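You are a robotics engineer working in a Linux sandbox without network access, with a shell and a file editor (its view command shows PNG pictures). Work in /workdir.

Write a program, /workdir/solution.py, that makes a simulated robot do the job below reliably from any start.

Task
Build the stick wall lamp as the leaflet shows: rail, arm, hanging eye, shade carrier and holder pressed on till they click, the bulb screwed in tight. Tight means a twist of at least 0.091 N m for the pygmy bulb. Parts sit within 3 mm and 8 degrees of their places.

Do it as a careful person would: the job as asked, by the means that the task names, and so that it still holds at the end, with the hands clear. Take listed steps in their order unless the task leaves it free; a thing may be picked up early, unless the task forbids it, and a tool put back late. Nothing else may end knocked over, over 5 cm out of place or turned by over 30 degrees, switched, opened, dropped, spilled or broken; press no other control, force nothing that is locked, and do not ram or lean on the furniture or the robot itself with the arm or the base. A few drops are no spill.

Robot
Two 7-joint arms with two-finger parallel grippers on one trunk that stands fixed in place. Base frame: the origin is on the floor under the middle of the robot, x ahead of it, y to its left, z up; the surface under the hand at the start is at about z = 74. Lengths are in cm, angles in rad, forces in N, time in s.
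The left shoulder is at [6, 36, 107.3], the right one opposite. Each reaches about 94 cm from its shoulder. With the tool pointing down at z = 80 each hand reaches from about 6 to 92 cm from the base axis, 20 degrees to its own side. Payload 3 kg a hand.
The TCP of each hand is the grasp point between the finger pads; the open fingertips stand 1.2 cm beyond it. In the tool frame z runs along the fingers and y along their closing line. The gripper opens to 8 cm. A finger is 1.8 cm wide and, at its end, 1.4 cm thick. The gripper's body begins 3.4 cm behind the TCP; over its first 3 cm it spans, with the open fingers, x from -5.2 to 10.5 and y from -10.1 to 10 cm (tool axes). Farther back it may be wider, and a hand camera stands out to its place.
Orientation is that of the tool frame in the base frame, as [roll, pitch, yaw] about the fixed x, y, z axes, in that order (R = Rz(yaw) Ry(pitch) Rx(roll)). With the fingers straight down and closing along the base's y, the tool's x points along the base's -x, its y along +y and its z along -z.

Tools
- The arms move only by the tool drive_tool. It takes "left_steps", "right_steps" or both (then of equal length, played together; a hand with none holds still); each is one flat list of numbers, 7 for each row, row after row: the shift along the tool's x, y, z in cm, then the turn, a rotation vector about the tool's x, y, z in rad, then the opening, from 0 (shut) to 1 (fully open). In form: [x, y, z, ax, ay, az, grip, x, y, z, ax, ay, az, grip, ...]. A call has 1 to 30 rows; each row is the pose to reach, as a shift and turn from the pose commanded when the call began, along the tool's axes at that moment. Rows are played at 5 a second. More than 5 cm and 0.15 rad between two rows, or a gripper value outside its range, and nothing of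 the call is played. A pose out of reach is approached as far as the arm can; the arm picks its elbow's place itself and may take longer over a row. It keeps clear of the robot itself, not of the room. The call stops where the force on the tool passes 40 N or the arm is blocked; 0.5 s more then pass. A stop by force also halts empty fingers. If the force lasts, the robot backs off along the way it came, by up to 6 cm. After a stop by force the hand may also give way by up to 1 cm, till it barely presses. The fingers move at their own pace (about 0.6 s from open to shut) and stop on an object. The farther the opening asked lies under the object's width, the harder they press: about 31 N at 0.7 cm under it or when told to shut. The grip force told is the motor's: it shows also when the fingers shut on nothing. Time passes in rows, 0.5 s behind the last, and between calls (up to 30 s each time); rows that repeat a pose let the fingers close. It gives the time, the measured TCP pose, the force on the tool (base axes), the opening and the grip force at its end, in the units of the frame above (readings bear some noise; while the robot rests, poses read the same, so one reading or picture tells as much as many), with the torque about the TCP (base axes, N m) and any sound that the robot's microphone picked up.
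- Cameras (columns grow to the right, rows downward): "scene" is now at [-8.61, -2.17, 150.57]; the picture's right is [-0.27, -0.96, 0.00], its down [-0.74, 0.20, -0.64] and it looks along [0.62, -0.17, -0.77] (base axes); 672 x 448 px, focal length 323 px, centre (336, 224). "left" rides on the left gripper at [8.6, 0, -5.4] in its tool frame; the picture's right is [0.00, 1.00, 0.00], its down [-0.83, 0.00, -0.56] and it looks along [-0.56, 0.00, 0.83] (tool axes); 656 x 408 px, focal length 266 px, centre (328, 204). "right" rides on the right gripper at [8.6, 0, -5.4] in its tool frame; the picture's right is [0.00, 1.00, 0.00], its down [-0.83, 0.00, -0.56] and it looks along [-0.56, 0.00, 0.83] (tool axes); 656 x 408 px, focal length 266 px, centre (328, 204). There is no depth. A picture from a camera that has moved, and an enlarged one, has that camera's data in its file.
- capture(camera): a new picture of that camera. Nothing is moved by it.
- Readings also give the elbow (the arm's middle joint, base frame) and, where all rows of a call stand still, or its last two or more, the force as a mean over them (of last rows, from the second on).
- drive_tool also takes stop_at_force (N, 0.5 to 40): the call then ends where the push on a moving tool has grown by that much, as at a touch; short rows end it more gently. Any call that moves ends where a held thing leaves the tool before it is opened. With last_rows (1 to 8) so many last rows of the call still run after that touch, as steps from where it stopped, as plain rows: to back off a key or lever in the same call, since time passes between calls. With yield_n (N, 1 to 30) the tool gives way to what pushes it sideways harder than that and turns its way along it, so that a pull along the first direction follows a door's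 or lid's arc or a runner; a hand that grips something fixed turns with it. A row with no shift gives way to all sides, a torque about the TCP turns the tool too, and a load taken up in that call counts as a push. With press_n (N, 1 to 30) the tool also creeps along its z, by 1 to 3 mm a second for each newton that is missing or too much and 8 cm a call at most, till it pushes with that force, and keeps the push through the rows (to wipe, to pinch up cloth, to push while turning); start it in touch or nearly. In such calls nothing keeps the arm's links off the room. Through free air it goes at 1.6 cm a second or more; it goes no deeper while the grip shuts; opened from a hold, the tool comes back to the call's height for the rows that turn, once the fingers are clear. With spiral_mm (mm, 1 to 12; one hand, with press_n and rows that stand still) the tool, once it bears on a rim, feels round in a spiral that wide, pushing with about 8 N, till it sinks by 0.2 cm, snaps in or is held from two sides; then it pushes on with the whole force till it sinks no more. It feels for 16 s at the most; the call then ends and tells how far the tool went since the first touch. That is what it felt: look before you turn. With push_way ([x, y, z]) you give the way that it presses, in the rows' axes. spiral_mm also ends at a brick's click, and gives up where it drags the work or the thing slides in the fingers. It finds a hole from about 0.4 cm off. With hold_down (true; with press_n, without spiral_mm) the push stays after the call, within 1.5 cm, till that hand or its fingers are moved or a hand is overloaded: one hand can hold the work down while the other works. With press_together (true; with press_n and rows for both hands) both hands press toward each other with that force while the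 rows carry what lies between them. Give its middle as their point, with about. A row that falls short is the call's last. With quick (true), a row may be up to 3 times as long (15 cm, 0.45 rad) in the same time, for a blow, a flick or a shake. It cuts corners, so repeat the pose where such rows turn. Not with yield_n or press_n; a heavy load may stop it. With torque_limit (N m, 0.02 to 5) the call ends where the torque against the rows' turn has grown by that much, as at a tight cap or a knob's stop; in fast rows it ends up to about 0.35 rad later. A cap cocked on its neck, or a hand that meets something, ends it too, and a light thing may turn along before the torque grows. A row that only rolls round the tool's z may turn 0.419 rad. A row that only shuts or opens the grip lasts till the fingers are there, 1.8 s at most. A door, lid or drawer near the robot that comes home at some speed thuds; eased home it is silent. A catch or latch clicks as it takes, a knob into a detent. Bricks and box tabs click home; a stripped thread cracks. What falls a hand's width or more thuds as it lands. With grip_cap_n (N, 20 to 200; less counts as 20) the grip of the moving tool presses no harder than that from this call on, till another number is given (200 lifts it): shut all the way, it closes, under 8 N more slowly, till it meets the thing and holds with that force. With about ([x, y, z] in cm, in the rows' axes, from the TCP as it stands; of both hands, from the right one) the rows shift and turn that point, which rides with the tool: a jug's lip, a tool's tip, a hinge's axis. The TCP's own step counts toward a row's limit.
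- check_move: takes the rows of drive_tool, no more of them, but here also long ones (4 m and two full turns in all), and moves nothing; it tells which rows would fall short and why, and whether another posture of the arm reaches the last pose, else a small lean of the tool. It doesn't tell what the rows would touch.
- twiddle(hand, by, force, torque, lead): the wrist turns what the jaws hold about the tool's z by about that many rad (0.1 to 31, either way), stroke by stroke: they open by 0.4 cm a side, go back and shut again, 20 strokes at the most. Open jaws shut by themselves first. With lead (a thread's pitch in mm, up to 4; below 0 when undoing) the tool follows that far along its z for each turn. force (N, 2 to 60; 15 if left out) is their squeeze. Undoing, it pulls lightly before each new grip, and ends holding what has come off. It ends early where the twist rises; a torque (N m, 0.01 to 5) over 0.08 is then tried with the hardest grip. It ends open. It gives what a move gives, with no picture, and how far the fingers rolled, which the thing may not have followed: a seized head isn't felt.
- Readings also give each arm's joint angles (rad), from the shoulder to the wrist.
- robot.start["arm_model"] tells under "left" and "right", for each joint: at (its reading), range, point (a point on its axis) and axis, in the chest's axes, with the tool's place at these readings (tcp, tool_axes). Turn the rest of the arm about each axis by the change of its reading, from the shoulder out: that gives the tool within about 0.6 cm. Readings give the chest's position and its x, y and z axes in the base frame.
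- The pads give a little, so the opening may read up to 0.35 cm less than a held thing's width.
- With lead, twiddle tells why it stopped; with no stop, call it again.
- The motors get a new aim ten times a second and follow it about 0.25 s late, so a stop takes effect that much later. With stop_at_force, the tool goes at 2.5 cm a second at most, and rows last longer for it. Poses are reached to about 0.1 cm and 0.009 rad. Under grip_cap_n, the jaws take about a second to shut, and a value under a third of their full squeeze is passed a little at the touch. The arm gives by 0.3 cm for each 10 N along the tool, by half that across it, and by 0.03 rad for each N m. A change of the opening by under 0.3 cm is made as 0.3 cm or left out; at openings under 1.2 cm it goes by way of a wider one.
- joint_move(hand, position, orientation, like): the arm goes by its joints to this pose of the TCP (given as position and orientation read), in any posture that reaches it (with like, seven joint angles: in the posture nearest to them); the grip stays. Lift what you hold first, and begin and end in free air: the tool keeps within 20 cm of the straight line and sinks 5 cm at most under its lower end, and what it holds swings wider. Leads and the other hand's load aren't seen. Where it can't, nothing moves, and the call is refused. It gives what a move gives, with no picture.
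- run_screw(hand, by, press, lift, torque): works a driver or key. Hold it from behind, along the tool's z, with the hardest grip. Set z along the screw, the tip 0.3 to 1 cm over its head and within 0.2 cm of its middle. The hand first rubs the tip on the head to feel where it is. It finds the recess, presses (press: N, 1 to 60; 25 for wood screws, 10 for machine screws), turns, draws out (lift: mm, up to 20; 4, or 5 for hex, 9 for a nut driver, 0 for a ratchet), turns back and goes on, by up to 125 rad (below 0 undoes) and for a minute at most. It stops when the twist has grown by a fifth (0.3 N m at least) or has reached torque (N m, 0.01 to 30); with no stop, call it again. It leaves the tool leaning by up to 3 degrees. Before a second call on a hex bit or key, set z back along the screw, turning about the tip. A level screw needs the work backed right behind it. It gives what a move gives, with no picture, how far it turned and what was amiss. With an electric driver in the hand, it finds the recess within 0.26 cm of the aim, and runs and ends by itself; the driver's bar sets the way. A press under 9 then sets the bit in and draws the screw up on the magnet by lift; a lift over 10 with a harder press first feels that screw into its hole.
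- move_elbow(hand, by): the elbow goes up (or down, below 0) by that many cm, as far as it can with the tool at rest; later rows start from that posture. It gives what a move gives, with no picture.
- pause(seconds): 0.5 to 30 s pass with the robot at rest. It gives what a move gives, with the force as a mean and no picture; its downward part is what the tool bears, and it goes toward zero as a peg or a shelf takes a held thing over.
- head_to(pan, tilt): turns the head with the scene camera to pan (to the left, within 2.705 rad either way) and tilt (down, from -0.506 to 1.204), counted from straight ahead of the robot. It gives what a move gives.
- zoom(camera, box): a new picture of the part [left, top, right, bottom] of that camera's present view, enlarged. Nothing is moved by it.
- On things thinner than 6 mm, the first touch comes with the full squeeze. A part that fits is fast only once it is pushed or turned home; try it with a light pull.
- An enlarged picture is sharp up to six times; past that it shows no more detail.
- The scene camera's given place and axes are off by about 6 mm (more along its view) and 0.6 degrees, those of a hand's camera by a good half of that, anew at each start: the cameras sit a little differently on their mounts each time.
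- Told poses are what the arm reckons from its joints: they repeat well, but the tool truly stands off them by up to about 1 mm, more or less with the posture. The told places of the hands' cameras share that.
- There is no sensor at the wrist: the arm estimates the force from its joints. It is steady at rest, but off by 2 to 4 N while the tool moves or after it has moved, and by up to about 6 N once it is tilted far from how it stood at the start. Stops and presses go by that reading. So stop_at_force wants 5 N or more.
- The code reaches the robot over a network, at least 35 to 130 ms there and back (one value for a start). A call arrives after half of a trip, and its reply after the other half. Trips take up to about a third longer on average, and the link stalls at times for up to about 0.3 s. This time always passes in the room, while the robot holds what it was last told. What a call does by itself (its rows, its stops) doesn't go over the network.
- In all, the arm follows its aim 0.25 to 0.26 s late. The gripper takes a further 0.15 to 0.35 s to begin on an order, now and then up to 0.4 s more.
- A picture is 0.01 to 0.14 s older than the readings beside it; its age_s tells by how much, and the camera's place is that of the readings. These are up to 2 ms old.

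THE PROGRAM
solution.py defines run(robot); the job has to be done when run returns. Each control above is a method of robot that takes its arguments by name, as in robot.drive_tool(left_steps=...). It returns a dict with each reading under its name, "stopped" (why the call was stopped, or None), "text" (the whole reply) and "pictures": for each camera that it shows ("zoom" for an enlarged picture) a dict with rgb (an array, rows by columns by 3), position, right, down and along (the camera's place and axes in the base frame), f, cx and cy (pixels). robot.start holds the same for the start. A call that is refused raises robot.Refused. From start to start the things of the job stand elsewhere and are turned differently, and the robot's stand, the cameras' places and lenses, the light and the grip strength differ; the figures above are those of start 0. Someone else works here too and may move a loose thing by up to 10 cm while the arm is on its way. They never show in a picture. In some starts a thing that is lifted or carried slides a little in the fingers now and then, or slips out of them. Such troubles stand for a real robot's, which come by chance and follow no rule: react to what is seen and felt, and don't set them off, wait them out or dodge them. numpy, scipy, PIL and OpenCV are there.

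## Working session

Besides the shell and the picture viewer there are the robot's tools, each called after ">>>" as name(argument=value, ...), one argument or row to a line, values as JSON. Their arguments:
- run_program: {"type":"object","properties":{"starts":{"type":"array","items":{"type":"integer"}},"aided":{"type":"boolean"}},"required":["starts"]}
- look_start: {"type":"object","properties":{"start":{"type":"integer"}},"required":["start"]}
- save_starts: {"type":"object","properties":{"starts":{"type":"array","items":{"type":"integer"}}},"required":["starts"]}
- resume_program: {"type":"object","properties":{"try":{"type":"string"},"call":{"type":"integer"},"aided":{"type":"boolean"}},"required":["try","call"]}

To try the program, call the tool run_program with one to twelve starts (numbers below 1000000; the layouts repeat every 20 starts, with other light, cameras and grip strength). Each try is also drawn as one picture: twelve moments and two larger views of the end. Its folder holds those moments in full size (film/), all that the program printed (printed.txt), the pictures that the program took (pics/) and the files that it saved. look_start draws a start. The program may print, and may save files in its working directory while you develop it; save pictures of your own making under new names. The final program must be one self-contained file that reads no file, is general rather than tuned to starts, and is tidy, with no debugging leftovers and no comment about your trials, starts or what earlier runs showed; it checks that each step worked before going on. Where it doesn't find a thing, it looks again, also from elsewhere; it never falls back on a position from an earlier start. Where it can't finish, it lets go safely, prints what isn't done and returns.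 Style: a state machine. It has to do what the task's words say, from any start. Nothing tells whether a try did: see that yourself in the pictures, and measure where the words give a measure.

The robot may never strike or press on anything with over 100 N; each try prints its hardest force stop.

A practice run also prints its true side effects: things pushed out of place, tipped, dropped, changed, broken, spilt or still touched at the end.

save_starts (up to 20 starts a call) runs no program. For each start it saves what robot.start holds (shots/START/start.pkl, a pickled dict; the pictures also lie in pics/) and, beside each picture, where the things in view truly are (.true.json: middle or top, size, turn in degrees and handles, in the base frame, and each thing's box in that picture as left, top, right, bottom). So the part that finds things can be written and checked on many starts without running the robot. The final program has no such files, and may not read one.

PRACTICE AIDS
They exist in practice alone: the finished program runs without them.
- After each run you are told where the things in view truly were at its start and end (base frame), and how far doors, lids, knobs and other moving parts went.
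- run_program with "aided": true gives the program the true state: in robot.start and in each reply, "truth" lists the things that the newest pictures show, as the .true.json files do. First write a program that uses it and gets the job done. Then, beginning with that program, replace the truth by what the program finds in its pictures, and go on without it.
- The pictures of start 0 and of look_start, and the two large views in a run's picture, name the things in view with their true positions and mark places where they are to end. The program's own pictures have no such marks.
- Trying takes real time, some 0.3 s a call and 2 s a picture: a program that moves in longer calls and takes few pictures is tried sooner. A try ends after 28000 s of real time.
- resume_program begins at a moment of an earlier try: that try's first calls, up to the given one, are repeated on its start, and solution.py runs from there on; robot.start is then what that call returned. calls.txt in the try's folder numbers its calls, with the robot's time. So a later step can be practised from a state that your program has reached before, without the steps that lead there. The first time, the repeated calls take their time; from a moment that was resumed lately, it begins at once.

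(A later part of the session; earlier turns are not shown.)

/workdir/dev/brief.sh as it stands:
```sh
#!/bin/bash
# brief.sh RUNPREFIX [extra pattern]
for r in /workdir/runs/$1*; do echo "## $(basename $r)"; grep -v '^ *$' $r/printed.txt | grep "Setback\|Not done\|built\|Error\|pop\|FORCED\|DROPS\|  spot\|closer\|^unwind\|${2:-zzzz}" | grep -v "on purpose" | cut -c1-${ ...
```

```bash
cd /workdir && cat src/f_job*
```

```text
# ---------------------------------------------------------------------------- the job

PATIENCE = 12           # setbacks that are put up with in one step
SLIDE = 2.0             # how far a part may slide in the fingers and still be held
BULB_STEP = [kind for kind, _ in STEPS].index(BULB)
BULB_TURN = 9.2         # how far it turns till it is tight
BULB_PITCH = 2.8        # of its thread, in mm
BULB_TWIST = 0.2        # N m, with a margin over what counts as tight


class Job:
    """The state machine.  Each state is a method that returns the next one."""

    def __init__(self, robot):
        self.link, self.scene = Link(robot), Scene()
        self.hands = [Hand(self.link, side, self.scene) for side in ("left", "right")]
        self.hands[0].partner, self.hands[1].partner = self.hands[::-1]
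        self.worker = self.hands[0]
        self.item = self.plan = None
        self.views = []                       # the newest wide views
        self.missed = []                      # tool poses at which the present part was not got
        self.setbacks = [0] * (len(STEPS) + 1)
        self.hitches = 0                      # the setbacks since the part in hand was taken
        self.rounds = 0                       # attempts at what is being done just now
        self.clicks = 0                       # those heard before the present part was taken
        self.screwed, self.tight = 0.0, False

    def run(self):
        state = self.survey
        while state:
            try:
                state = state()
            except SETBACKS as trouble:
                print(f"Setback: {trouble}")
                self.setbacks[len(self.scene.placed)] += 1
                self.hitches += 1
                state = self.recover if self.troubles <= PATIENCE else self.give_up

    # ---- helpers

    @property
    def kind(self):
        return self.scene.kind

    @property
    def troubles(self):
        return self.setbacks[len(self.scene.placed)]

    @property
    def clicked(self):
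        """Whether the present part was heard to click into its place."""
        return bool(self.scene.undone) and self.kind.clicks and self.link.clicks > self.clicks

    def once_more(self, limit, reason):
        self.rounds += 1
        if self.rounds > limit:
            self.rounds = 0
            raise Trouble(reason)

    def sight_board(self):
        return find_board(self.link("capture", camera="scene")["pictures"]["scene"])

    def scan(self):
        self.views = []
        for hand in self.hands:
            if not hand.load:
                hand.partner.park()
                self.views += hand.scan()

    def find_lamp(self, volume):
        found = max(find_standing(self.views, volume, self.scene.lamp, 0, 2), key=lambda f: f[0], default=None)
        if found is None:
            raise Trouble("the back plate was not found")
        self.scene.plate = found[1].pose

    def post(self, hand, region, busy=()):
        """Takes a hand to its own side of a region, to watch it, clear of the other one at these poses."""
        spot = region.mean(0)
        others = [Body(hand_shape(OPEN), tool) for tool in busy]
        rise = 0.45 if spot[2] < 8 else 0.22
        asides = np.roll((0.55, 0.35, 0.8, 0.2), -self.troubles - self.rounds)
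        goals = [hand.facing(spot, distance, PI / 2 - hand.sign * (PI / 2 - aside), rise + lift - 0.97)
                 for distance, aside, lift in itertools.product((25, 30, 34), asides, (0, 0.25))]
        obstacles, bends = self.scene.obstacles(), hand.solve(goals)[0][:, 5]
        free = [goal for goal, bend in zip(goals, bends)
                if bend > 0.2 and clearance(hand.shape, goal, obstacles, 2.7) >= 2.7
                and clearance(hand.shape, goal, others, 4.2) >= 4.2]
        return hand.travel_to_any(free) is not None

    def grip(self, hand, grasp, at):
        """Closes the fingers on the part, which they centre and square between them."""
        hand.set_gap(0, self.kind.squeeze)
        log('gap', hand.gap, 'for', grasp.width)
        if hand.gap < 0.08 or abs(hand.gap - grasp.width) > 0.3:
            raise Trouble(f"the fingers did not close on the {self.kind.name}")
        off = to_vector(inverse(hand.tool) @ at @ grasp.pose) * (1, 0, 1, 0, 1, 0)
        hand.load = Body(self.kind.shape, from_vector(off) @ inverse(grasp.pose))
        self.worker, self.hitches = hand, 0

    def onward(self):
        """The state that goes on with the part in hand."""
        seat = self.plan.seat
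        return self.set_down if seat is None else self.carry if seat.hand is self.worker else self.hand_over

    def next_task(self):
        loose = BULB_STEP in self.scene.placed and not self.tight
        return self.steady if loose else self.approach if self.scene.undone else self.review

    def twist(self, by):
        """Turns the bulb.  Tells whether it was the twist that ended this."""
        hand = self.worker
        reply = self.link("twiddle", hand=hand.side, by=by, force=15, torque=BULB_TWIST, lead=np.sign(by) * BULB_PITCH)
        log('twiddle', reply['stopped'], reply['fingers rolled'], reply['strokes'], hand.tool[:3, 3], self.link.readings['left_force'], self.link.readings['right_force'])
        hand.aim, hand.opening = hand.reading(), hand.gap
        self.screwed = max(0.0, self.screwed + np.sign(by) * abs(reply["fingers rolled"]))
        return "twist" in str(reply["stopped"])

    def look_at(self, points):
        self.link.settle()
        return self.worker.look(points), self.worker.partner.look(points)

    def fit_lamp(self, views, about, fixed, shape=None):
        """Fits the lamp, and lays the second view to the first by it."""
        lamp = self.scene.fit_lamp(views, 0.6, about, fixed, shape)
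        views[1].play = (0.15, 0.15, 0.15, 0.003, 0.003, 0.003)
        refine(views, [lamp], fixed, (0.25, 0.15, 0.1))
        views[1].play = (0,) * 6
        return lamp

    def fit_load(self, views, fixed):
        """Fits the held part, which may have slid and swung between the fingers, and spun if it is round."""
        kind, tool, held = self.kind, self.worker.tool, self.worker.held
        axes = axes_at(tool[:3, 3], tool[:3, 1], (held if kind.round else tool)[:3, 2])
        play = (1, 0.1, 1, 0.01 if kind.round else 0.004, 0.3, 0.3 if kind in (HOLDER, SHADE) else 0.003)
        body = Body(kind.shape, held, play, axes)
        best = locate(views, body, (0.6, 0.2, 0.6, 0, 0.12, 0), fixed)
        if best.support < 0.55:
            best = max(best, locate(views, body, (1.5, 0, SLIDE, 0, 0.6, 0), fixed), key=lambda fit: fit.evidence)
        if kind is HOLDER:
            best = locate(views, best, (0, 0, 0, 0, 0, PI / 4), fixed)
        return best

    def measure(self):
        """Finds where the held part and the lamp are, from the pictures of both hands."""
        hand, scene = self.worker, self.scene
        foot = apply(hand.held, hand.load.shape.bounds().clip(None, (9, 9, 4)))
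        views = self.look_at(np.vstack([scene.fit_region(), foot]))
        lamp = self.fit_lamp(views, scene.home[:3, 3], [Body(hand.load.shape, hand.held)])
        held = self.fit_load(views, [lamp])
        views[1].play = (0.05, 0.05, 0.05, 0.002, 0.002, 0.002)
        refine(views, [lamp, held], (), (0.1, 0.07, 0.05))
        show(self.kind.name, views, [lamp, held])
        log('measure: slid', to_vector(inverse(hand.tool) @ held.pose @ inverse(hand.load.pose)), 'sup %.2f/%.0f' % (held.support, held.seen), 'lamp', to_vector(lamp.pose), 'sup %.2f/%.0f' % (lamp.support, lamp.seen))
        if min(held.support, lamp.support) < SURE:
            raise Trouble(f"the {self.kind.name} and the lamp were not both made out")
        hand.load.pose, scene.plate = inverse(hand.tool) @ held.pose, lamp.pose

    def seat_pose(self):
        """The tool pose that has the held part in its place."""
        seat = self.plan.seat
        homes = [home @ inverse(self.worker.load.pose) for home in self.scene.homes()]
        return min(homes, key=lambda tool: apart(tool, seat.tool)[1])

    def offset(self):
        """Where the held part stands from its place."""
        held = self.worker.held
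        return to_vector(inverse(self.scene.nearest_home(held)) @ held)

    def note_placed(self):
        step = self.scene.undone[0]
        self.scene.note(step, pose(STEPS[step][1]))
        self.rounds, self.clicks = 0, self.link.clicks
        return step

    def inspect(self, views, steps):
        """How far the parts of these steps stand from their places; None for one that does not show there."""
        scene = self.scene
        rest = scene.built(set(scene.placed) - set(steps))
        parts = [Body(STEPS[step][0].shape, scene.plate @ scene.placed[step]) for step in steps]
        lamp = self.fit_lamp(views, parts[0].pose[:3, 3], parts, rest)
        if lamp.support < SURE:
            raise Trouble("the lamp was not made out")
        scene.plate = lamp.pose
        homes = [scene.plate @ scene.placed[step] for step in steps]
        parts = [Body(part.shape, home, (0.3, 0.1, 0.5, 0.1, 0.05, 0.03), home) for part, home in zip(parts, homes)]
        for k, step in enumerate(steps):
            ranges = (0.2, 0.12, 0.4, 0.18, 0, 0) if STEPS[step][0] is BRACE else (0.2, 0.2, 0.8, 0, 0, 0)
            parts[k] = locate(views, parts[k], ranges, [lamp, *parts[:k], *parts[k + 1:]])
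        show('inspect', views, [lamp, *parts])
        log('inspect', *[(to_vector(inverse(h) @ p.pose), '%.2f/%.0f' % (p.support, p.seen)) for h, p in zip(homes, parts)], 'lamp', to_vector(lamp.pose)[[0, 1, 5]], '%.2f' % lamp.support)
        return [to_vector(inverse(home) @ part.pose) if part.support > SURE else None
                for home, part in zip(homes, parts)]

    def undo(self, step):
        self.scene.last_seen = apply(self.scene.plate, STEPS[step][1])
        self.scene.note(step, None)
        raise Trouble(f"the {STEPS[step][0].name} does not sit in its place")

    def withdraw(self, hand):
        """Takes a hand back by feel till it is clear of the things.  A part that has clicked stays where it is."""
        hand.relax()
        if self.clicked:
            self.note_placed()
            self.worker.load = None
        if not hand.load and hand.opening < hand.gap - 0.1:
            hand.let_go()
        for _ in range(5):
            if hand.room(hand.tool, 2) >= 2:
                break
            hand.move(raised(hand.tool, 3) if hand.load else backed(hand.tool, 3), 1.0, stop_at_force=12)

    def lower(self, depth):
        """Takes the held part straight down till it bears on something, and lets it go."""
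        hand = self.worker
        hand.feel(-depth * Z, 6)
        hand.relax()
        self.scene.last_seen = apply(hand.held, hand.load.shape.middle)
        hand.let_go()
        hand.go(backed(hand.tool, 5), 1.0)

    # ---- states: finding things

    def survey(self):
        """Finds the board, calibrates the hand cameras, and finds the plate and the parts on their stands."""
        board = self.sight_board()
        for pan in (0.0, -0.5, 0.5):
            if board is None:
                self.link("head_to", pan=pan, tilt=0.85)
                board = self.sight_board()
        if board is None:
            for hand in self.hands:
                hand.move(inverse(hand.board) @ pose((-4, 5 * hand.sign, 5)) @ hand.reading(), stop_at_force=10)
            raise Trouble("the board was not found")
        for hand in self.hands:
            hand.board = board
        self.scan()
        scene, volume = self.scene, carve(self.views)
        self.find_lamp(volume)
        found = [(merit, Item(kind, fit.pose, True)) for kind in dict(STEPS) for merit, fit in
                 find_standing(self.views, volume, kind.stored, kind.stand_z, kind.headings)]
        for _, item in sorted(found, key=lambda option: -option[0]):
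            middle = apply(item.pose, [item.kind.shape.middle])
            if scene.lacks(item.kind) and not any(body.near(middle, 1) for body in scene.bodies()):
                scene.items.append(item)
        if len(scene.items) == len(STEPS):
            scene.background = ndimage.grey_dilation(oddness(self.views, scene.bodies(), scene.plate)[1], 3)
        return self.approach

    def recover(self):
        """Frees the hands from whatever they were at."""
        self.link.settle()
        if self.scene.plate is None:
            return self.survey
        for hand in sorted(self.hands, key=lambda hand: hand.load is not None):
            self.withdraw(hand)
        return self.search

    def search(self):
        """Looks the board over again, and forgets the parts that are not where they were."""
        scene, board = self.scene, self.sight_board()
        if board is not None and apart(board, self.worker.board)[0] > 3:
            for hand in self.hands:
                hand.board = board
        self.scan()
        lamp = scene.fit_lamp(self.views, 1.0, scene.plate[:3, 3])
        log('search: lamp', to_vector(lamp.pose), '%.2f' % lamp.support)
        if lamp.support > SURE:
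            scene.plate = lamp.pose
        else:
            self.find_lamp(carve(self.views))
        if self.worker.load:
            return self.onward() if self.hitches % 3 else self.set_down
        for item in list(scene.items):
            fit = item.fitted(self.views, 0.5, scene.bodies(item)[-1:])
            log('  ', item.kind.name, '%.2f/%.0f' % (fit.support, fit.seen), to_vector(inverse(item.pose) @ fit.pose))
            if item.stored and fit.support > SURE:
                item.pose = fit.pose
            else:
                scene.remove(item)
        return self.next_task()

    def hunt(self):
        """Looks closely wherever the missing part may lie, from where it was last seen outward."""
        scene, kind = self.scene, self.kind
        radius, bodies, best = kind.shape.radius, scene.bodies(), None
        points, odd = oddness(self.views, bodies, scene.plate)
        spots = odd_spots(points, np.maximum(odd - scene.background, 0), radius, scene.last_seen)
        if np.linalg.norm((scene.last_seen - scene.home[:3, 3])[:2]) < 3:
            spots.insert(0, scene.home[:3, 3])
        elif np.linalg.norm((np.array(spots[:2]) - scene.last_seen)[:, :2], axis=1).min() > 2.5:
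            spots.insert(1, scene.last_seen * (1, 1, 0))
        log('hunt', kind.name, scene.last_seen, np.array(spots).round(1).tolist())
        for spot in spots:
            hand, reach = self.hands[int(spot[0] > 0)], max(3.0, 0.7 * radius)
            hand.partner.park()
            views = hand.look_round(spot + square(radius + 0.7 * reach, 0, radius))
            dump('hunt', views)
            fit = find_fallen(views, kind, spot, reach, bodies) if len(views) > 1 else None
            log('  spot', spot, len(views), fit and (to_vector(fit.pose), '%.2f/%.0f' % (fit.support, fit.seen)))
            if fit is None or fit.support < CHANCE or fit.seen < 6 * radius:
                continue
< truncated lines 302-320 >
...turn self.approach

    # ---- states: taking a part

    def approach(self):
        """Chooses how to take the next part, goes before it and looks at it closely."""
        scene, kind = self.scene, self.kind
        log('=====', kind.name, self.link.readings['t'])
        if scene.lacks(kind):
            return self.hunt
        item = min((item for item in scene.items if item.kind is kind),
                   key=lambda item: (item.stored, -item.pose[1, 3]))
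        for plan in plans(self.hands, item):
            hand, tool, seat = plan.pick.hand, plan.pick.tool, plan.seat
            if any(apart(tool, missed)[0] < 0.4 and apart(tool, missed)[1] < 0.1 for missed in self.missed):
                continue
            direct = seat is not None and seat.hand is hand
            busy = [backed(tool, 4), raised(seat.tool, kind.entry + 0.7)] if direct else []
            if not (direct and self.post(hand.partner, scene.fit_region(), busy)):
                hand.partner.park()
            hand.set_gap(plan.pick.grasp.opening)
            if hand.travel_to_any([backed(tool, 4)], 1.4, insist=True) is not None and hand.reaches(tool):
                break
        else:
            raise Trouble(f"there is no way to take the {kind.name}")
        log('plan', describe(plan))
        self.item, self.plan, self.worker = item, plan, hand
        self.missed.append(tool)
        self.link.settle()
        view = hand.look(apply(item.pose, item.body().shape.bounds(0.8)))
        fit = item.fitted([view], 0.5, [Body(scene.lamp, scene.plate)])
        show(kind.name, [view], [fit])
        log('sight', to_vector(inverse(item.pose) @ fit.pose), '%.2f/%.0f' % (fit.support, fit.seen))
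        if fit.support < (CLEAR if item.stored else SURE):
            raise Trouble(f"the {kind.name} is not where it was")
        item.pose = plan.pick.at = fit.pose
        return self.pick

    def pick(self):
        """Takes the part and lifts it.  For a flat one the fingertips feel for what it lies on."""
        hold, item = self.plan.pick, self.item
        hand = hold.hand
        tips = apply(hold.tool, fingers_shape(hold.grasp.opening).wire)[:, 2].min()
        over = tips - apply(item.pose, np.vstack(item.kind.shape.corners))[:, 2].min()
        low = not item.stored and over < 0.2
        hand.go(backed(hold.tool, 2.5))
        if hand.creep(raised(hold.tool, 0.35 - over if low else 0)) > 0.25:
            raise Trouble(f"the fingers met something at the {self.kind.name}")
        if low:
            touched = hand.feel(-0.7 * Z, 7, 0.1)
            hand.move(raised(hand.tool, max(over, 0) + 0.06) if touched else hold.tool)
        log('at', to_vector(inverse(hold.tool) @ hand.tool), low, over)
        self.scene.remove(item)
        self.grip(hand, hold.grasp, item.pose)
        self.missed, self.rounds, self.clicks = [], 0, self.link.clicks
        hand.go(raised(hand.tool, 3.5), 1.0)
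        return self.onward()

    def hand_over(self):
        """The other hand takes the part in the grasp in which it can be put in."""
        giver, grasp, meeting = self.worker, self.plan.seat.grasp, self.plan.meeting
        taker = giver.partner
        taker.set_gap(grasp.opening)
        taker.park()
        giver.travel(meeting @ inverse(giver.load.pose), 1.0)
        taker.travel(backed(meeting @ grasp.pose, STAND_OFF), 1.0)
        for back in (5, 2.5):
            views = self.look_at(apply(giver.held, giver.load.shape.bounds(1.0)))
            held = self.fit_load(views, [])
            views[0].play = (0.1, 0.1, 0.1, 0.002, 0.002, 0.002)
            refine(views, [held], (), (0.15, 0.1, 0.06))
            show('over', views, [held])
            log('hand over', to_vector(inverse(giver.held) @ held.pose), '%.2f/%.0f' % (held.support, held.seen))
            if held.support < SURE:
                raise Trouble(f"the {self.kind.name} was not made out in the fingers")
            giver.load.pose = inverse(giver.tool) @ held.pose
            taker.go(backed(held.pose @ grasp.pose, back), 2.0)
        if taker.creep(held.pose @ grasp.pose) > 0.25:
            raise Trouble(f"the fingers met something at the {self.kind.name}")
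        self.grip(taker, grasp, held.pose)
        giver.let_go(0.35)
        giver.go(backed(giver.tool, STAND_OFF), 1.5)
        giver.park()
        return self.carry

    def set_down(self):
        """Lays the part on a free piece of the board, as it lay before."""
        hand = self.worker
        hand.partner.park()
        holds = open_places(hand, self.plan.pick.at)
        if hand.travel_to_any([raised(hold.tool, 2.5) for hold in holds[:20]], 1.0) is None:
            raise Trouble(f"there is no room to set the {self.kind.name} down")
        self.lower(3.5)
        return self.search

    # ---- states: putting it in

    def carry(self):
        """Brings the part over its place, low for as far as the way is free, and down by feel in case it has slid."""
        hand, kind = self.worker, self.kind
        end = raised(self.seat_pose(), kind.entry + kind.hover)
        goal, region = raised(end, SLIDE), self.scene.fit_region()
        if not self.post(hand.partner, region, [hand.tool, goal, end]):
            hand.partner.park()
        way = (hand.tool - goal)[:3, 3]
        if way[2] < -6 and np.linalg.norm(way[:2]) > 19:
            low = pose(np.r_[16 * unit(way[:2]), way[2]]) @ goal
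            if hand.free([hand.tool, low], 1.2) and hand.reaches(low):
                hand.go(low)
        hand.travel(goal, 1.0)
        if hand.partner.parked and not self.post(hand.partner, region, [goal, end]):
            raise Trouble("there is no place for the watching hand")
        hand.feel(-SLIDE * Z, 6, 0.4)
        return self.align

    def align(self):
        """Brings the part square and just over its place, by sight."""
        hand, kind = self.worker, self.kind
        if self.clicked:
            return self.release
        self.once_more(7, f"the {kind.name} does not go in")
        self.measure()
        off = self.offset()
        log('off', off)
        if off[2] > kind.entry + 3:
            hand.go(raised(self.seat_pose(), off[2]), 0.5)
            hand.feel((kind.entry + 1.0 - off[2]) * Z, 6, 0.5)
            return self.align
        if off[2] < kind.entry:
            hand.go(raised(hand.tool, kind.entry + 0.5 - off[2]), 0.5)
        hand.go(raised(self.seat_pose(), kind.entry + 0.35), 0.5)
        return self.insert if np.abs(off[:2]).max() < 0.3 and np.abs(off[3:]).max() < 0.03 * self.rounds else self.align

    def insert(self):
        """Lowers the part till it is in its place or something stops it twice at the same height."""
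        hand, kind = self.worker, self.kind
        height = np.inf
        while height - self.offset()[2] > 0.08 and self.offset()[2] > (0.2 if kind.clicks else 0.06):
            height = self.offset()[2]
            way = (self.seat_pose() - hand.tool)[:3, 3]
            hand.feel(way + 0.2 * unit(way), 6, 0.2)
            log('in', self.offset(), hand.link.readings[hand.side + '_force'], self.link.clicks)
        if self.offset()[2] > (1.2 if kind.clicks or kind is BULB else 0.3):
            return self.align
        return self.press if kind.clicks else self.release

    def press(self):
        """Pushes in short strokes till the part is down and has clicked."""
        hand = self.worker
        rest, depth = hand.push, self.offset()[2] + 0.45
        for _ in range(8):
            error = (self.seat_pose() - hand.tool)[:2, 3]
            met = hand.feel(np.r_[0.7 * error, -depth], min(36 - hand.push + rest, 30), 0.1)
            log('press', met, self.offset(), hand.link.readings[hand.side + '_force'], self.link.clicks)
            if met or hand.push > 33 or self.clicked and self.offset()[2] < 0.2:
                break
            depth = 0.25
        hand.relax()
        return self.release if self.clicked else self.align

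    def release(self):
        """Lets the part go and sees that it stays in its place."""
        hand, kind, region = self.worker, self.kind, self.scene.fit_region()
        step = self.note_placed()
        hand.let_go()
        hand.go(backed(hand.tool, 3.5), 1.0)
        if kind is BRACE:
            return self.review
        off, = self.inspect(self.look_at(region), [step])
        if self.link.clicks < self.clicks if kind.clicks else off is None or np.linalg.norm(off[:2]) > 0.3:
            self.undo(step)
        return self.next_task()

    def steady(self):
        """The right hand goes over the bulb; the left takes the holder, so that no other joint bears the twist."""
        scene, (hand, self.worker) = self.scene, self.hands
        barrel = apply(scene.plate, STEPS[BULB_STEP][1])
        hand.park()
        self.worker.set_gap(BULB.width + 1.6)
        self.worker.travel(tool_pose(barrel + BULB.grips[0] + 4 * Z, PI), 1.0)
        hand.set_gap(6)
        obstacles = scene.obstacles()
        goals = [tool_pose(barrel, aside, -PI / 2) for aside in (0.0, 0.3, -0.15, 0.45)]
        before = hand.travel_to_any(backed(goal, 16) for goal in goals if hand.strain([goal])[0] < np.inf and all(
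            clearance(hand.shape, backed(goal, back), obstacles, 1) > 0.2 for back in (0, 2, 4, 8, 12)))
        if before is None:
            raise Trouble("the holder cannot be reached from the side")
        hand.go(backed(before, -12))
        self.link.settle()
        lamp = scene.fit_lamp([hand.look(barrel + square(4, -8.5, 2.5))], 0.3, barrel)
        shift, across = apply(lamp.pose, STEPS[BULB_STEP][1]) - barrel, before[:3, 1]
        log('steady', yaw_of(before), 'shift', shift, lamp.support)
        if lamp.support < SURE:
            raise Trouble("the lamp is not where it was")
        if hand.creep(pose(across * (across @ shift)) @ backed(before, -16)) > 0.25:
            raise Trouble("the fingers met something at the holder")
        hand.set_gap(HOLDER.width + 0.7)
        hand.set_gap(0)
        if abs(hand.gap - HOLDER.width) > 0.3:
            raise Trouble("the fingers did not close on the holder")
        return self.tighten

    def tighten(self):
        """Screws the bulb in till the twist rises twice.  If that comes too early, it is backed off and begun anew."""
        hand, holding, scene = self.worker, self.worker.partner, self.scene
        barrel, clicks = apply(scene.plate, STEPS[BULB_STEP][1]), self.link.clicks
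        self.link.settle()
        lamp = scene.fit_lamp([hand.look(barrel + square(4, -4, 6))], 0.3, barrel)
        log('axis', apply(lamp.pose, STEPS[BULB_STEP][1]) - barrel, lamp.support)
        if lamp.support > SURE:
            barrel[:2] = apply(lamp.pose, STEPS[BULB_STEP][1])[:2]
        grasp = tool_pose(barrel + BULB.grips[0], PI)
        hand.go(raised(grasp, 3.5))
        if hand.creep(grasp) > 0.25:
            raise Trouble("the fingers met something at the bulb")
        hand.set_gap(0, BULB.squeeze)
        if abs(hand.gap - BULB.width) > 0.3:
            self.undo(BULB_STEP)
        stops = [self.twist(by) for by in (20, 3)]
        self.tight = all(stops) and self.screwed > 0.7 * BULB_TURN
        if all(stops) and not self.tight:
            self.twist(-self.screwed - 0.5)
        hand.set_gap(BULB.width + 1.6)
        hand.go(raised(hand.tool, 4), 1.0)
        holding.feel(-0.25 * Z, 5, 0.05)
        if self.link.clicks < clicks:
            holding.feel(-1.2 * Z, 28, 0.1)
            holding.relax()
        holding.let_go(0.3)
        holding.set_gap(6)
        holding.go(backed(holding.tool, 16), 1.5)
        if not self.tight:
            raise Trouble("the bulb is not tight")
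        scene.note(BULB_STEP, raised(scene.placed[BULB_STEP], -BULB_TURN / (2 * PI) * BULB_PITCH / 10))
        log('tight', self.screwed, self.link.clicks - clicks)
        holding.park()
        return self.approach

    def review(self):
        """Sees that the braces stand upright in their slots.  If they seem not to, it first looks again."""
        scene = self.scene
        hand = self.worker = self.hands[int(scene.plate[0, 0] < 0)]
        steps = [step for step in scene.placed if STEPS[step][0] is BRACE]
        region = apply(scene.plate, box(-10, -2, -3, 3, 0, 8))
        if not scene.undone and not self.post(hand.partner, region):
            hand.partner.park()
        if not self.post(hand, region):
            hand.partner.park()
            if not self.post(hand, region):
                raise Trouble("there is no place from which to see the braces")
        leaning = False
        for step, off in zip(steps, self.inspect(self.look_at(region), steps)):
            if off is None or np.linalg.norm(off[:3]) > 0.3 or off[3] * np.sign(STEPS[step][1][1]) > 0.07:
                self.rounds += 1
                return self.review if self.rounds == 1 else self.undo(step)
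            leaning |= abs(off[3]) > 0.05
        return self.straighten if leaning else self.next_task() if scene.undone else self.finish

    def straighten(self):
        """Brings the fingers together about the braces, which tips one that leans outward back upright."""
        hand, scene = self.worker, self.scene
        self.once_more(3, "the braces do not stay upright")
        holds = [Hold(hand, Grasp(backed(tool_pose((x, 0, z), yaw, pitch), 0.9), 2.9, 5.0, -z), scene.plate)
                 for x, z in ((-4.9, 5.4), (-5.4, 4.7), (-6.4, 3.4)) for yaw in (0, PI) for pitch in span(1.4, 0.1)]
        holds = feasible(holds, lambda tool: [backed(tool, back) for back in (0, 2, 4, 7)], scene.obstacles())
        hand.set_gap(5.0)
        before = hand.travel_to_any([backed(hold.tool, 7) for hold in holds[:20]], 1.2)
        if before is None or hand.creep(backed(before, -7)) > 0.3:
            raise Trouble("the braces cannot be reached")
        log('straighten', to_vector(inverse(scene.plate) @ hand.tool))
        for gap in (3.8, 3.3, 2.9, 3.3, 5.0):
            hand.set_gap(gap)
        hand.go(before, 1.5)
        return self.review

    # ---- states: the end

    def finish(self):
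        for hand in self.hands:
            hand.park()
        print("The lamp is built.")

    def give_up(self):
        """Puts down what is held, takes the hands clear and tells what is left."""
        def attempt(action, *arguments):
            try:
                action(*arguments)
            except SETBACKS as trouble:
                print(f"Setback: {trouble}")

        if self.scene.plate is not None:
            for hand in self.hands:
                attempt(self.withdraw, hand)
            if self.worker.load:
                attempt(self.set_down)
            if self.worker.load:
                attempt(self.lower, self.worker.tool[2, 3] + BOARD_THICKNESS)
            for hand in self.hands:
                attempt(hand.park)
        left = [STEPS[step][0].name for step in self.scene.undone] or ["the last check of the braces"]
        print("Not done: " + ", ".join(left))


def run(robot):
    Job(robot).run()
```

```bash
cd /workdir && sed -n 298,324p src/f_job.py; W=200 bash dev/brief.sh 046 "=====" | head -120
```

```text
            fit = find_fallen(views, kind, spot, reach, bodies) if len(views) > 1 else None
            log('  spot', spot, len(views), fit and (to_vector(fit.pose), '%.2f/%.0f' % (fit.support, fit.seen)))
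            if fit is None or fit.support < CHANCE or fit.seen < 6 * radius:
                continue
            views += hand.look_round(apply(fit.pose, kind.shape.bounds(0.7)))
            fit = best_twin(views, fit, bodies)
            show('hunt', views[-3:], [fit])
            log('  closer', to_vector(fit.pose), '%.2f/%.0f' % (fit.support, fit.seen))
            by_leaflet = apply(fit.pose, kind.shape.middle)[1] > BOARD[1] + 3
            if fit.support > (CLEAR if by_leaflet else SURE) and (best is None or fit.evidence > best.evidence):
                best = fit
            if best and best.support > CLEAR:
                break
        if best is None:
            raise Trouble(f"the {kind.name} was not found")
        if kind is SHADE and best.pose[2, 2] < 0:
            best.pose = best.pose @ pose(2 * kind.shape.middle, PI * X)
        distance, angle = apart(scene.nearest_home(best.pose), best.pose)
        if not kind.clicks and distance < (0.5 if kind is BULB else 0.2) and angle < (0.3 if kind is BULB else 0.07):
            self.note_placed()
            return self.review if kind is BRACE else self.next_task()
        scene.items.append(Item(kind, best.pose, False))
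        return self.approach

    # ---- states: taking a part

    def approach(self):
## 046_start41
 1 ===== rail 55.1
 1 ===== brace 128.8
 1 FORCED slide brace 0.9
 1 ===== brace 172.9
 1 ===== arm 207.8
 1 FORCED slide arm 2.0
 1 Setback: the left hand fell short by 0.9 cm and 0.02 rad
 1 Setback: the arm and the lamp were not both made out
 1 ===== hanging eye 371.4
 1 ===== shade carrier 413.6
 1 ===== holder 460.4
 1 FORCED slide holder 1.95
 1 ===== bulb 507.4
 1 ===== shade 657.3
 1 FORCED slide shade 1.8
 1 The lamp is built.
## 046_start47
 1 ===== rail 52.3
 1 ===== brace 123.7
 1 FORCED slide brace 0.9
 1 ===== brace 165.9
 1 ===== arm 200.6
 1 FORCED slide arm 2.0
 1 Setback: the fingers did not close on the arm
 1 ===== arm 273.3
 1   spot [-34.4   8.8   0. ] 4 (array([-37.278,  10.806,   0.299,   1.541,   0.311,  -0.315]), '0.28/186')
 1   spot [-29.015   5.996  -0.   ] 4 (array([-28.91 ,   5.98 ,   0.001,  -0.012,   0.008,   3.116]), '0.61/148')
 1   closer [-29.006   6.023   0.008   0.001  -0.002  -3.137] 0.69/255
 1 ===== arm 419.1
 1 Setback: the arm slipped out of the left hand
 1 ===== arm 496.5
 1   spot [-28.8  11.6   0. ] 4 (array([-28.996,   7.241,  -0.008,   0.07 ,   0.072,  -1.545]), '0.35/147')
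 1   closer [-28.942   7.213  -0.036   0.068  -0.071   1.584] 0.35/283
 1   spot [-29.04   6.05   0.  ] 4 (array([-28.962,   6.021,  12.302,   3.139,   0.03 ,   0.002]), '0.62/155')
 1   closer [-28.976   6.034  12.314   3.14    0.033   0.003] 0.63/264
 1 ===== arm 668.8
 3 Setback: the arm does not go in
 1 ===== arm 1378.6
 1   spot [ 7.2 -9.2  0. ] 4 (array([ 7.99 , -8.978, 11.785,  3.139, -0.037, -0.002]), '0.60/177')
 1   closer [ 8.015 -8.967 11.782  3.141  0.005 -0.002] 0.64/313
 1 ===== arm 1466.6
 1 ===== hanging eye 1559.3
 1 ===== shade carrier 1602.6
 1 ===== holder 1647.7
 1 FORCED slide holder 1.95
 1 Setback: the fingers did not close on the holder
 1 ===== holder 1726.0
 1   spot [19.2  8.4  0. ] 4 (array([19.048,  4.512,  0.139,  0.001,  0.002, -0.508]), '0.58/114')
 1   closer [19.05   4.498  0.126 -0.002 -0.    -2.086] 0.59/226
 1 ===== holder 1800.7
 1 ===== bulb 1876.4
 1 ===== shade 2044.3
 1 FORCED slide shade 1.8
 1 The lamp is built.
## 046_start56
 1 ===== rail 57.3
 1 ===== brace 132.4
 1 FORCED slide brace 0.9
 1 ===== brace 169.3
 1 ===== arm 206.1
 1 FORCED slide arm 2.0
 1 Setback: the fingers did not close on the arm
 1 ===== arm 285.0
 1   spot [-34.    9.2   0. ] 4 (array([-29.23 ,   5.985,  -0.058,   0.028,  -0.004,   3.096]), '0.44/137')
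 1   closer [-29.014   5.925  -0.027  -0.     -0.002  -0.007] 0.51/259
 1 ===== arm 381.9
 1 Setback: the left hand fell short by 0.7 cm and 0.10 rad
 1 Setback: the left hand fell short by 8.6 cm and 0.00 rad
 1 ===== hanging eye 593.5
 1 ===== shade carrier 652.4
 1 Setback: the right hand was stopped: stopped in row 1 (right hand): the arm was blocked (arm near the robot's body); the commanded pose is now the measured one
 1 ===== shade carrier 728.8
 1 ===== holder 783.7
 1 FORCED slide holder 1.95
 1 ===== bulb 850.1
 1 ===== shade 1017.4
 1 FORCED slide shade 1.8
 1 Setback: the shade slipped out of the right hand
 1 ===== shade 1102.0
 1   spot [32.8  9.2  0. ] 4 (array([29.461,  5.601, -0.075, -0.001,  0.   , -1.567]), '0.58/719')
 1   closer [29.504  5.599 -0.062  0.001  0.    -3.138] 0.56/1419
 1 ===== shade 1190.5
 1 The lamp is built.
```

```bash
cd /workdir && cat src/e_hand.py
```

```text
# ---------------------------------------------------------------------------- the hands

DOWN = pose(turn=(0, PI, 0))
OPEN = 8.0


class Trouble(Exception):
    """Something did not go as planned."""


SETBACKS = (Trouble, ArithmeticError, LookupError, TypeError, ValueError, cv2.error)     # or the pictures made no sense


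def tool_pose(point, yaw, pitch=0.0):
    """Fingers down, the camera looking along the yaw; pitch swings the camera's sight downward."""
    return flat(*point, yaw) @ pose(turn=(0, pitch, 0)) @ DOWN


class Link:
    """The robot's controls, with the newest readings and the number of joints heard to click that still hold."""

    def __init__(self, robot):
        self.robot, self.readings, self.clicks = robot, dict(robot.start), 0

    def __call__(self, control, **arguments):
        try:
            reply = getattr(self.robot, control)(**arguments)
        except self.robot.Refused as refusal:
            raise Trouble(f"{control} was refused: {refusal}") from refusal
        if "left_position" in reply:
            self.readings = reply
        heard = str(reply.get("heard"))
        self.clicks += heard.count("snap") - heard.count("pop")
        return reply

    def settle(self):
        self("pause", seconds=0.6)


class Arm:
    """An arm's joints, to tell which poses (in the base frame) it holds with ease."""

    def __init__(self, start, side):
        model = start["arm_model"][side]
        chest = axes_at(start["chest position"], *unit(np.array(start["chest axes"])[1:]))
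        self.rest = np.array(model["at"])
        self.axes, self.points = unit(np.array(model["axis"]) @ chest[:3, :3].T), apply(chest, model["point"])
        self.tool = chest @ axes_at(model["tcp"], *unit(np.array(model["tool_axes"])[1:]))
        self.low, self.high = np.array(model["range"]).T + [[0.04], [-0.04]]
        self.low[3] = 0.5       # the arm never stretches quite straight
        self.easy = np.r_[self.rest[:6], (self.low[6] + self.high[6]) / 2]

    def forward(self, angles):
        """For rows of joint angles: the tool's poses, and the joints' axes and places."""
        m, step = np.tile(np.eye(4), (2, len(angles), 1, 1))
        axes, points = [], []
        for axis, point, turn in zip(self.axes, self.points, (angles - self.rest).T):
            axes.append(m[:, :3, :3] @ axis)
            points.append(m[:, :3, :3] @ point + m[:, :3, 3])
            step[:, :3, :3] = Rotation.from_rotvec(np.outer(turn, axis)).as_matrix()
            step[:, :3, 3] = point - step[:, :3, :3] @ point
            m = m @ step
        return m @ self.tool, np.stack(axes, 1), np.stack(points, 1)

    def solve(self, goals):
        """Joint angles for the goals, and their strain: about 1 at ease, infinite out of reach."""
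        angles = np.tile(self.easy, (len(goals), 1))
        for weight in np.r_[np.full(30, 0.1), np.zeros(8)]:
            tools, axes, points = self.forward(angles)
            turn = Rotation.from_matrix(goals[:, :3, :3] @ tools[:, :3, :3].transpose(0, 2, 1)).as_rotvec()
            miss = np.c_[(goals - tools)[:, :3, 3] / 30, turn][..., None]
            rates = np.concatenate([np.cross(axes, tools[:, None, :3, 3] - points) / 30, axes], 2)
            tight = np.exp((self.low - angles) / 0.25) - np.exp((angles - self.high) / 0.25)
            pull = weight * (0.5 * (self.easy - angles) + 3 * tight)[..., None]
            back = rates.transpose(0, 2, 1)
            step = (pull + rates @ np.linalg.solve(back @ rates + 0.003 * np.eye(6), miss - back @ pull))[..., 0]
            step /= np.maximum(1, np.abs(step).max(1, keepdims=True) / 0.3)
            angles = (angles + step).clip(self.low, self.high)
        strain = 4 * np.abs(tight).sum(1) + 0.15 * ((angles - self.easy) ** 2).sum(1)
        return angles, np.where(np.abs(miss).max((1, 2)) < 0.01, strain, np.inf)


class Hand:
    def __init__(self, link, side, scene):
        self.link, self.side, self.scene = link, side, scene
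        self.arm = Arm(link.readings, side)
        self.sign = 1 if side == "left" else -1
        self.partner = None
        self.board = np.eye(4)       # the board in the base frame, as this arm reckons
        self.offset = np.eye(4)      # the camera's true pose against its told one
        self.aim = self.reading()    # the pose last commanded, in the base frame
        self.opening = self.gap
        self.load = None             # what it holds, as a body in the tool frame
        picture = link.readings["pictures"][side]
        self.mount = inverse(self.aim) @ camera_pose(picture)
        self.lens = {key: picture[key] for key in ("rgb", "f", "cx", "cy")}

    # ---- readings

    def reading(self):
        m = pose(self.link.readings[self.side + "_position"])
        m[:3, :3] = Rotation.from_euler("xyz", self.link.readings[self.side + "_orientation"]).as_matrix()
        return m

    @property
    def tool(self):
        return inverse(self.board) @ self.reading()

    @property
    def held(self):
        """The pose of what it holds."""
        return self.tool @ self.load.pose

    @property
    def gap(self):
        return self.link.readings[self.side + "_finger_gap"]

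    @property
    def angles(self):
        return np.array(self.link.readings[self.side + "_joint angles"])

    @property
    def cramped(self):
        """Whether the wrist is rolled far over or nearly straight."""
        return abs(self.angles[4]) > 1.4 or self.angles[5] < 0.3

    @property
    def push(self):
        """The force with which the tool bears down."""
        return self.link.readings[self.side + "_force"][2]

    @property
    def shape(self):
        return hand_shape(round(self.gap, 1))

    @property
    def parking(self):
        return inverse(self.board) @ tool_pose((50, 33 * self.sign, 108), -0.6 * self.sign)

    @property
    def parked(self):
        return apart(self.tool, self.parking)[0] < 2

    def bodies(self):
        """The hand and what it holds."""
        return [Body(self.shape, self.tool), *([Body(self.load.shape, self.held)] if self.load else [])]

    def swing(self, tool):
        """The tool's yaw from this hand's middle posture, counted outward."""
        middle = PI / 2 - 0.6 * self.sign
        across = tool[:3, 1]
        return -self.sign * ((np.arctan2(-across[0], across[1]) - middle + PI) % (2 * PI) - PI)

    def solve(self, goals):
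        return self.arm.solve(self.board @ np.reshape(goals, (-1, 4, 4)))

    def strain(self, goals):
        return self.solve(goals)[1] if len(goals) else np.zeros(0)

    # ---- plain moves

    def rows(self, steps):
        return [float(x) for step in steps for x in (*step, np.clip(self.opening / OPEN, 0, 1))]

    def play(self, steps, **options):
        """Plays rows, given as vectors from the commanded pose, and keeps track of that pose."""
        reply = self.link("drive_tool", **{self.side + "_steps": self.rows(steps)}, **options)
        self.aim = self.reading() if reply["stopped"] else self.aim @ from_vector(steps[-1])
        if self.load and ("left the tool" in str(reply["stopped"]) or self.gap < 0.08):
            self.scene.last_seen, self.load = self.held[:3, 3], None
            raise Trouble(f"the {self.scene.kind.name} slipped out of the {self.side} hand")
        return reply

    def move(self, goal, speed=3.0, **options):
        """Goes straight to a pose, gently at both ends, at about `speed` cm a row."""
        while True:
            way = to_vector(inverse(self.aim) @ self.board @ goal)
            count = max(1, int(np.ceil(max(np.linalg.norm(way[:3]) / speed, np.linalg.norm(way[3:]) / 0.09))))
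            shares = (1 - np.cos(np.linspace(0, PI, min(count, 29) + 2)[1:])) / 2 * min(1, 29 / count)
            reply = self.play(np.outer(shares, way), **options)
            if reply["stopped"] or count <= 29:
                break
        distance, angle = apart(self.aim, self.reading())
        self.aim = between(self.aim, self.reading(), 1.0 if distance > 0.15 or angle > 0.015 else 0.3)
        return reply

    def go(self, goal, speed=3.0):
        """A move through free air, which has to arrive."""
        for _ in range(2):
            stopped = self.move(goal, speed)["stopped"]
            distance, angle = apart(self.tool, goal)
            if stopped:
                raise Trouble(f"the {self.side} hand was stopped: {stopped}")
            if distance < 0.3 and angle < 0.03:
                return
        raise Trouble(f"the {self.side} hand fell short by {distance:.1f} cm and {angle:.2f} rad")

    def feel(self, shift, force, pace=0.25):
        """Shifts the tool along the board's axes till it meets the force.  Tells whether it did."""
        way = np.r_[(inverse(self.aim) @ self.board)[:3, :3] @ shift, 0, 0, 0]
        count = int(np.clip(np.ceil(np.linalg.norm(shift) / pace), 1, 30))
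        return bool(self.play(np.outer(np.arange(1, count + 1) / count, way), stop_at_force=force)["stopped"])

    def creep(self, goal):
        """Goes the last bit of a way by feel.  Tells how far short of the goal it met something twice."""
        for _ in range(2):
            if not self.feel(goal[:3, 3] - self.tool[:3, 3], 8, 0.3):
                return 0.0
        return apart(goal, self.tool)[0]

    def relax(self):
        """Takes back whatever the tool is pushed beyond where it stands."""
        if apart(self.aim, self.reading())[0] > 0.15:
            self.play(np.outer((0.4, 0.8, 1), to_vector(inverse(self.aim) @ self.reading())))

    def set_gap(self, gap, squeeze=200):
        self.opening = min(gap, OPEN)
        self.play(np.zeros((2, 6)), grip_cap_n=squeeze)

    def let_go(self, room=0.4):
        self.load = None
        self.set_gap(self.gap + 2 * room)

    def reaches(self, *goals):
        steps = [to_vector(inverse(self.aim) @ self.board @ goal) for goal in goals]
        reply = self.link("check_move", **{self.side + "_steps": self.rows(steps)})
        return not reply.get(self.side + " hand would fall short")

    # ---- ways round the things on the board

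    def room(self, tool, limit):
        """How far the hand and its load would keep from the things about and the other hand, up to a limit."""
        obstacles, partner = self.scene.obstacles(), self.partner.bodies()
        for shape, at in [(self.shape, tool), *([(self.load.shape, tool @ self.load.pose)] if self.load else [])]:
            limit = min(clearance(shape, at, obstacles, limit), clearance(shape, at, partner, limit + 1) - 1)
        return limit

    def free(self, stops, least=None):
        """Whether it keeps the least distance on straight ways between the stops, or else comes hardly any nearer."""
        least = min(self.room(stops[0], 0.5) - 0.1, 0.4) if least is None else least
        for a, b in zip(stops, stops[1:]):
            length, done = np.dot(apart(a, b), (1, 18)) + 1e-6, 0.0
            while done < 1:
                done = min(1, done + max(0.5, self.room(between(a, b, done), max(least, 0) + 3) - least) / length)
                if self.room(between(a, b, done), max(least, 0) + 0.1) <= least:
                    return False
        return True

    def exits(self):
        """Poses nearby to which the way is free, beginning with its own."""
        tool, out = self.tool, flat(-8 * self.sign, 0)
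        nearby = [tool, backed(tool, 7), out @ tool, raised(tool, 7), flat(0, -7) @ tool, out @ backed(tool, 12)]
        return (stop for stop in nearby if self.free([tool, stop]))

    def routes(self, goal, margin):
        """Stops on ways up, across and down, each as low as the things about allow."""
        halfway = []
        if apart(self.tool, goal)[1] > 1.5:
            middle = (self.angles + self.solve(goal)[0]) / 2
            halfway = [inverse(self.board) @ self.arm.forward(middle)[0][0]]
        entries = [entry for entry in (goal, backed(goal, 7)) if self.free([raised(entry, 12), entry, goal], 0.3)]
        for start, entry in ((start, entry) for start in self.exits() for entry in entries[:1]):
            for height in np.arange(max(start[2, 3], entry[2, 3]), 50, 1.5):
                stops = [raised(end, height - end[2, 3]) for end in (start, *halfway, entry)]
                if halfway:
                    stops[1][:3, 3] = (stops[0] + stops[2])[:3, 3] / 2
                if self.room(stops[0], margin + 0.1) > margin and self.free(stops, margin):
                    if self.free([start, stops[0]]) and self.free([stops[-1], entry], 0.3):
                        yield [start, *stops, entry, goal]
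                    break

    def follow(self, stops):
        for stop in stops:
            if apart(stop, self.tool)[0] > 0.3 or apart(stop, self.tool)[1] > 0.02:
                self.go(stop, 2.0 if apart(stop, stops[-1])[0] < 0.1 else 3.0)

    def travel_to_any(self, goals, margin=2.0, insist=False):
        """Goes to the first of the goals that can be reached, and tells which that is; else None.

        If it insists, the other hand has to make way."""
        goals = list(goals)
        roll, bend = self.angles[4:6]
        for goal in goals if abs(roll) < PI / 2 or bend > 0.1 else ():
            if len(goals) == 1 or self.strain([goal])[0] < np.inf:
                for stops in itertools.islice(self.routes(goal, margin), 3 if len(goals) == 1 else 1):
                    if self.reaches(*stops):
                        self.follow(stops)
                        return goal
        if goals and insist and not self.partner.parked:
            self.partner.park(insist=False)
        elif goals and self.cramped:
            self.unwind()
        else:
            return None
        return self.travel_to_any(goals, margin)

    def travel(self, goal, margin=2.0):
        if self.travel_to_any([goal], margin, insist=not self.partner.load) is None:
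            raise Trouble(f"no free way for the {self.side} hand")

    def park(self, insist=True):
        """Goes high to its own side, in an easy posture."""
        if self.travel_to_any([self.parking], insist=insist) is None or self.cramped:
            self.unwind()

    def unwind(self):
        """Goes to its parking place by its joints, which frees a wrist that has flipped over or is at its end."""
        for stop in self.exits():
            if self.room(stop, 3.1) > 3 and self.reaches(stop):
                self.follow([stop])
                break
        start, end = self.angles, self.solve(self.parking)[0][0]
        least, shares = np.clip(self.room(self.tool, 3) - 0.5, 0.3, 2.5), np.linspace(0, 1, 13)[:, None]
        for spread, detour in zip(np.linspace(0, 0.7, 200), np.random.default_rng(0).normal(size=(200, 7))):
            way = start + shares * (end - start) + np.interp(shares, (0, 0.25, 1), (0, spread, 0)) * detour
            tools = self.arm.forward(way)[0]
            if (way > self.arm.low)[1:].all() and (way < self.arm.high)[1:].all() and self.free(
                    [self.tool, *(inverse(self.board) @ tools[1:])], least):
                break
        else:
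            raise Trouble(f"the {self.side} hand is shut in")
        log('unwind', self.side, start, spread, least)
        for angles, tool in zip(way[3::3], tools[3::3]):
            reply = self.link("joint_move", hand=self.side, position=tool[:3, 3].tolist(), like=angles.tolist(),
                              orientation=Rotation.from_matrix(tool[:3, :3]).as_euler("xyz").tolist())
            self.aim = self.reading()
            if reply["stopped"]:
                break
        if self.cramped:
            raise Trouble(f"the {self.side} wrist did not come free")

    # ---- the camera

    def facing(self, point, distance, yaw, pitch):
        """The tool pose at which the camera has the point in the middle of its picture."""
        tool = tool_pose((0, 0, 0), yaw, pitch)
        tool[:3, 3] = point - apply(tool @ self.mount, (0, 0, distance))
        return tool

    def look_down_on(self, point, turn, pitch):
        """Takes the camera to a place high over a point, about as asked.  Tells whether there was one."""
        tallest = max([apply(b.pose, b.shape.bounds())[:, 2].max() for b in self.scene.bodies()], default=0)
        distance = 29 + max(0, tallest - 12)
        changes = ((0, 1), (0.2, 1), (0.2, 0.7), (0.4, 1), (0.4, 0.7), (-0.2, 1), (-0.2, 0.7))
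        goals = [self.facing(point, distance, PI / 2 + turn * share * self.sign, pitch - less)
                 for less, share in changes]
        if self.travel_to_any(goals) is None:
            return False
        self.link.settle()
        return True

    def view(self, picture):
        fingers = Body(Shape(blanks=palm_boxes()[:2] + finger_boxes(self.gap)), self.tool)
        camera = inverse(self.board) @ camera_pose(picture) @ self.offset
        return View(picture, camera, [fingers, self.partner.bodies()[0]])

    def look(self, points):
        """An enlarged picture that takes in these points."""
        whole = View(self.lens, self.tool @ self.mount @ self.offset)
        pixels = whole.project(np.asarray(points, float))[0].clip(0, whole.size)
        half = whole.size / 2 * np.clip((np.ptp(pixels, axis=0) / whole.size).max(), 1 / 6, 1)
        centre = ((pixels.min(0) + pixels.max(0)) / 2).clip(half, whole.size - half)
        corners = [int(round(x)) for x in (*(centre - half), *(centre + half))]
        return self.view(self.link("zoom", camera=self.side, box=corners)["pictures"]["zoom"])

    def look_round(self, points):
        """Enlarged pictures of the points from several sides."""
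        return [self.look(points) for turn, pitch in ((0.0, 0.0), (0.9, 0.1), (-0.5, 0.6), (-1.5, 0.0))
                if self.look_down_on(points.mean(0), turn, pitch)]

    def scan(self):
        """Wide views of this hand's half of the board, which also calibrate its camera."""
        told, views, misfit = [], [], np.inf
        for x, turn, pitch in ((23, 0.0, 0.0), (23, 0.8, 0.15), (13, -0.5, 0.6), (18, -1.4, 0.1)):
            if self.look_down_on((-x * self.sign, 0, 0), turn, pitch):
                picture = self.link("capture", camera=self.side)["pictures"][self.side]
                view = self.view(picture)
                if register(view, rough=not views):
                    told.append(camera_pose(picture))
                    views.append(view)
                    self.board, self.offset, misfit = calibrate(told, [v.camera for v in views], self.board)
        log('calib', self.side, len(views), to_vector(self.board), to_vector(self.offset), misfit)
        if len(views) < 3 or misfit > 12:
            raise Trouble("the board's grid was not made out")
        return views
```

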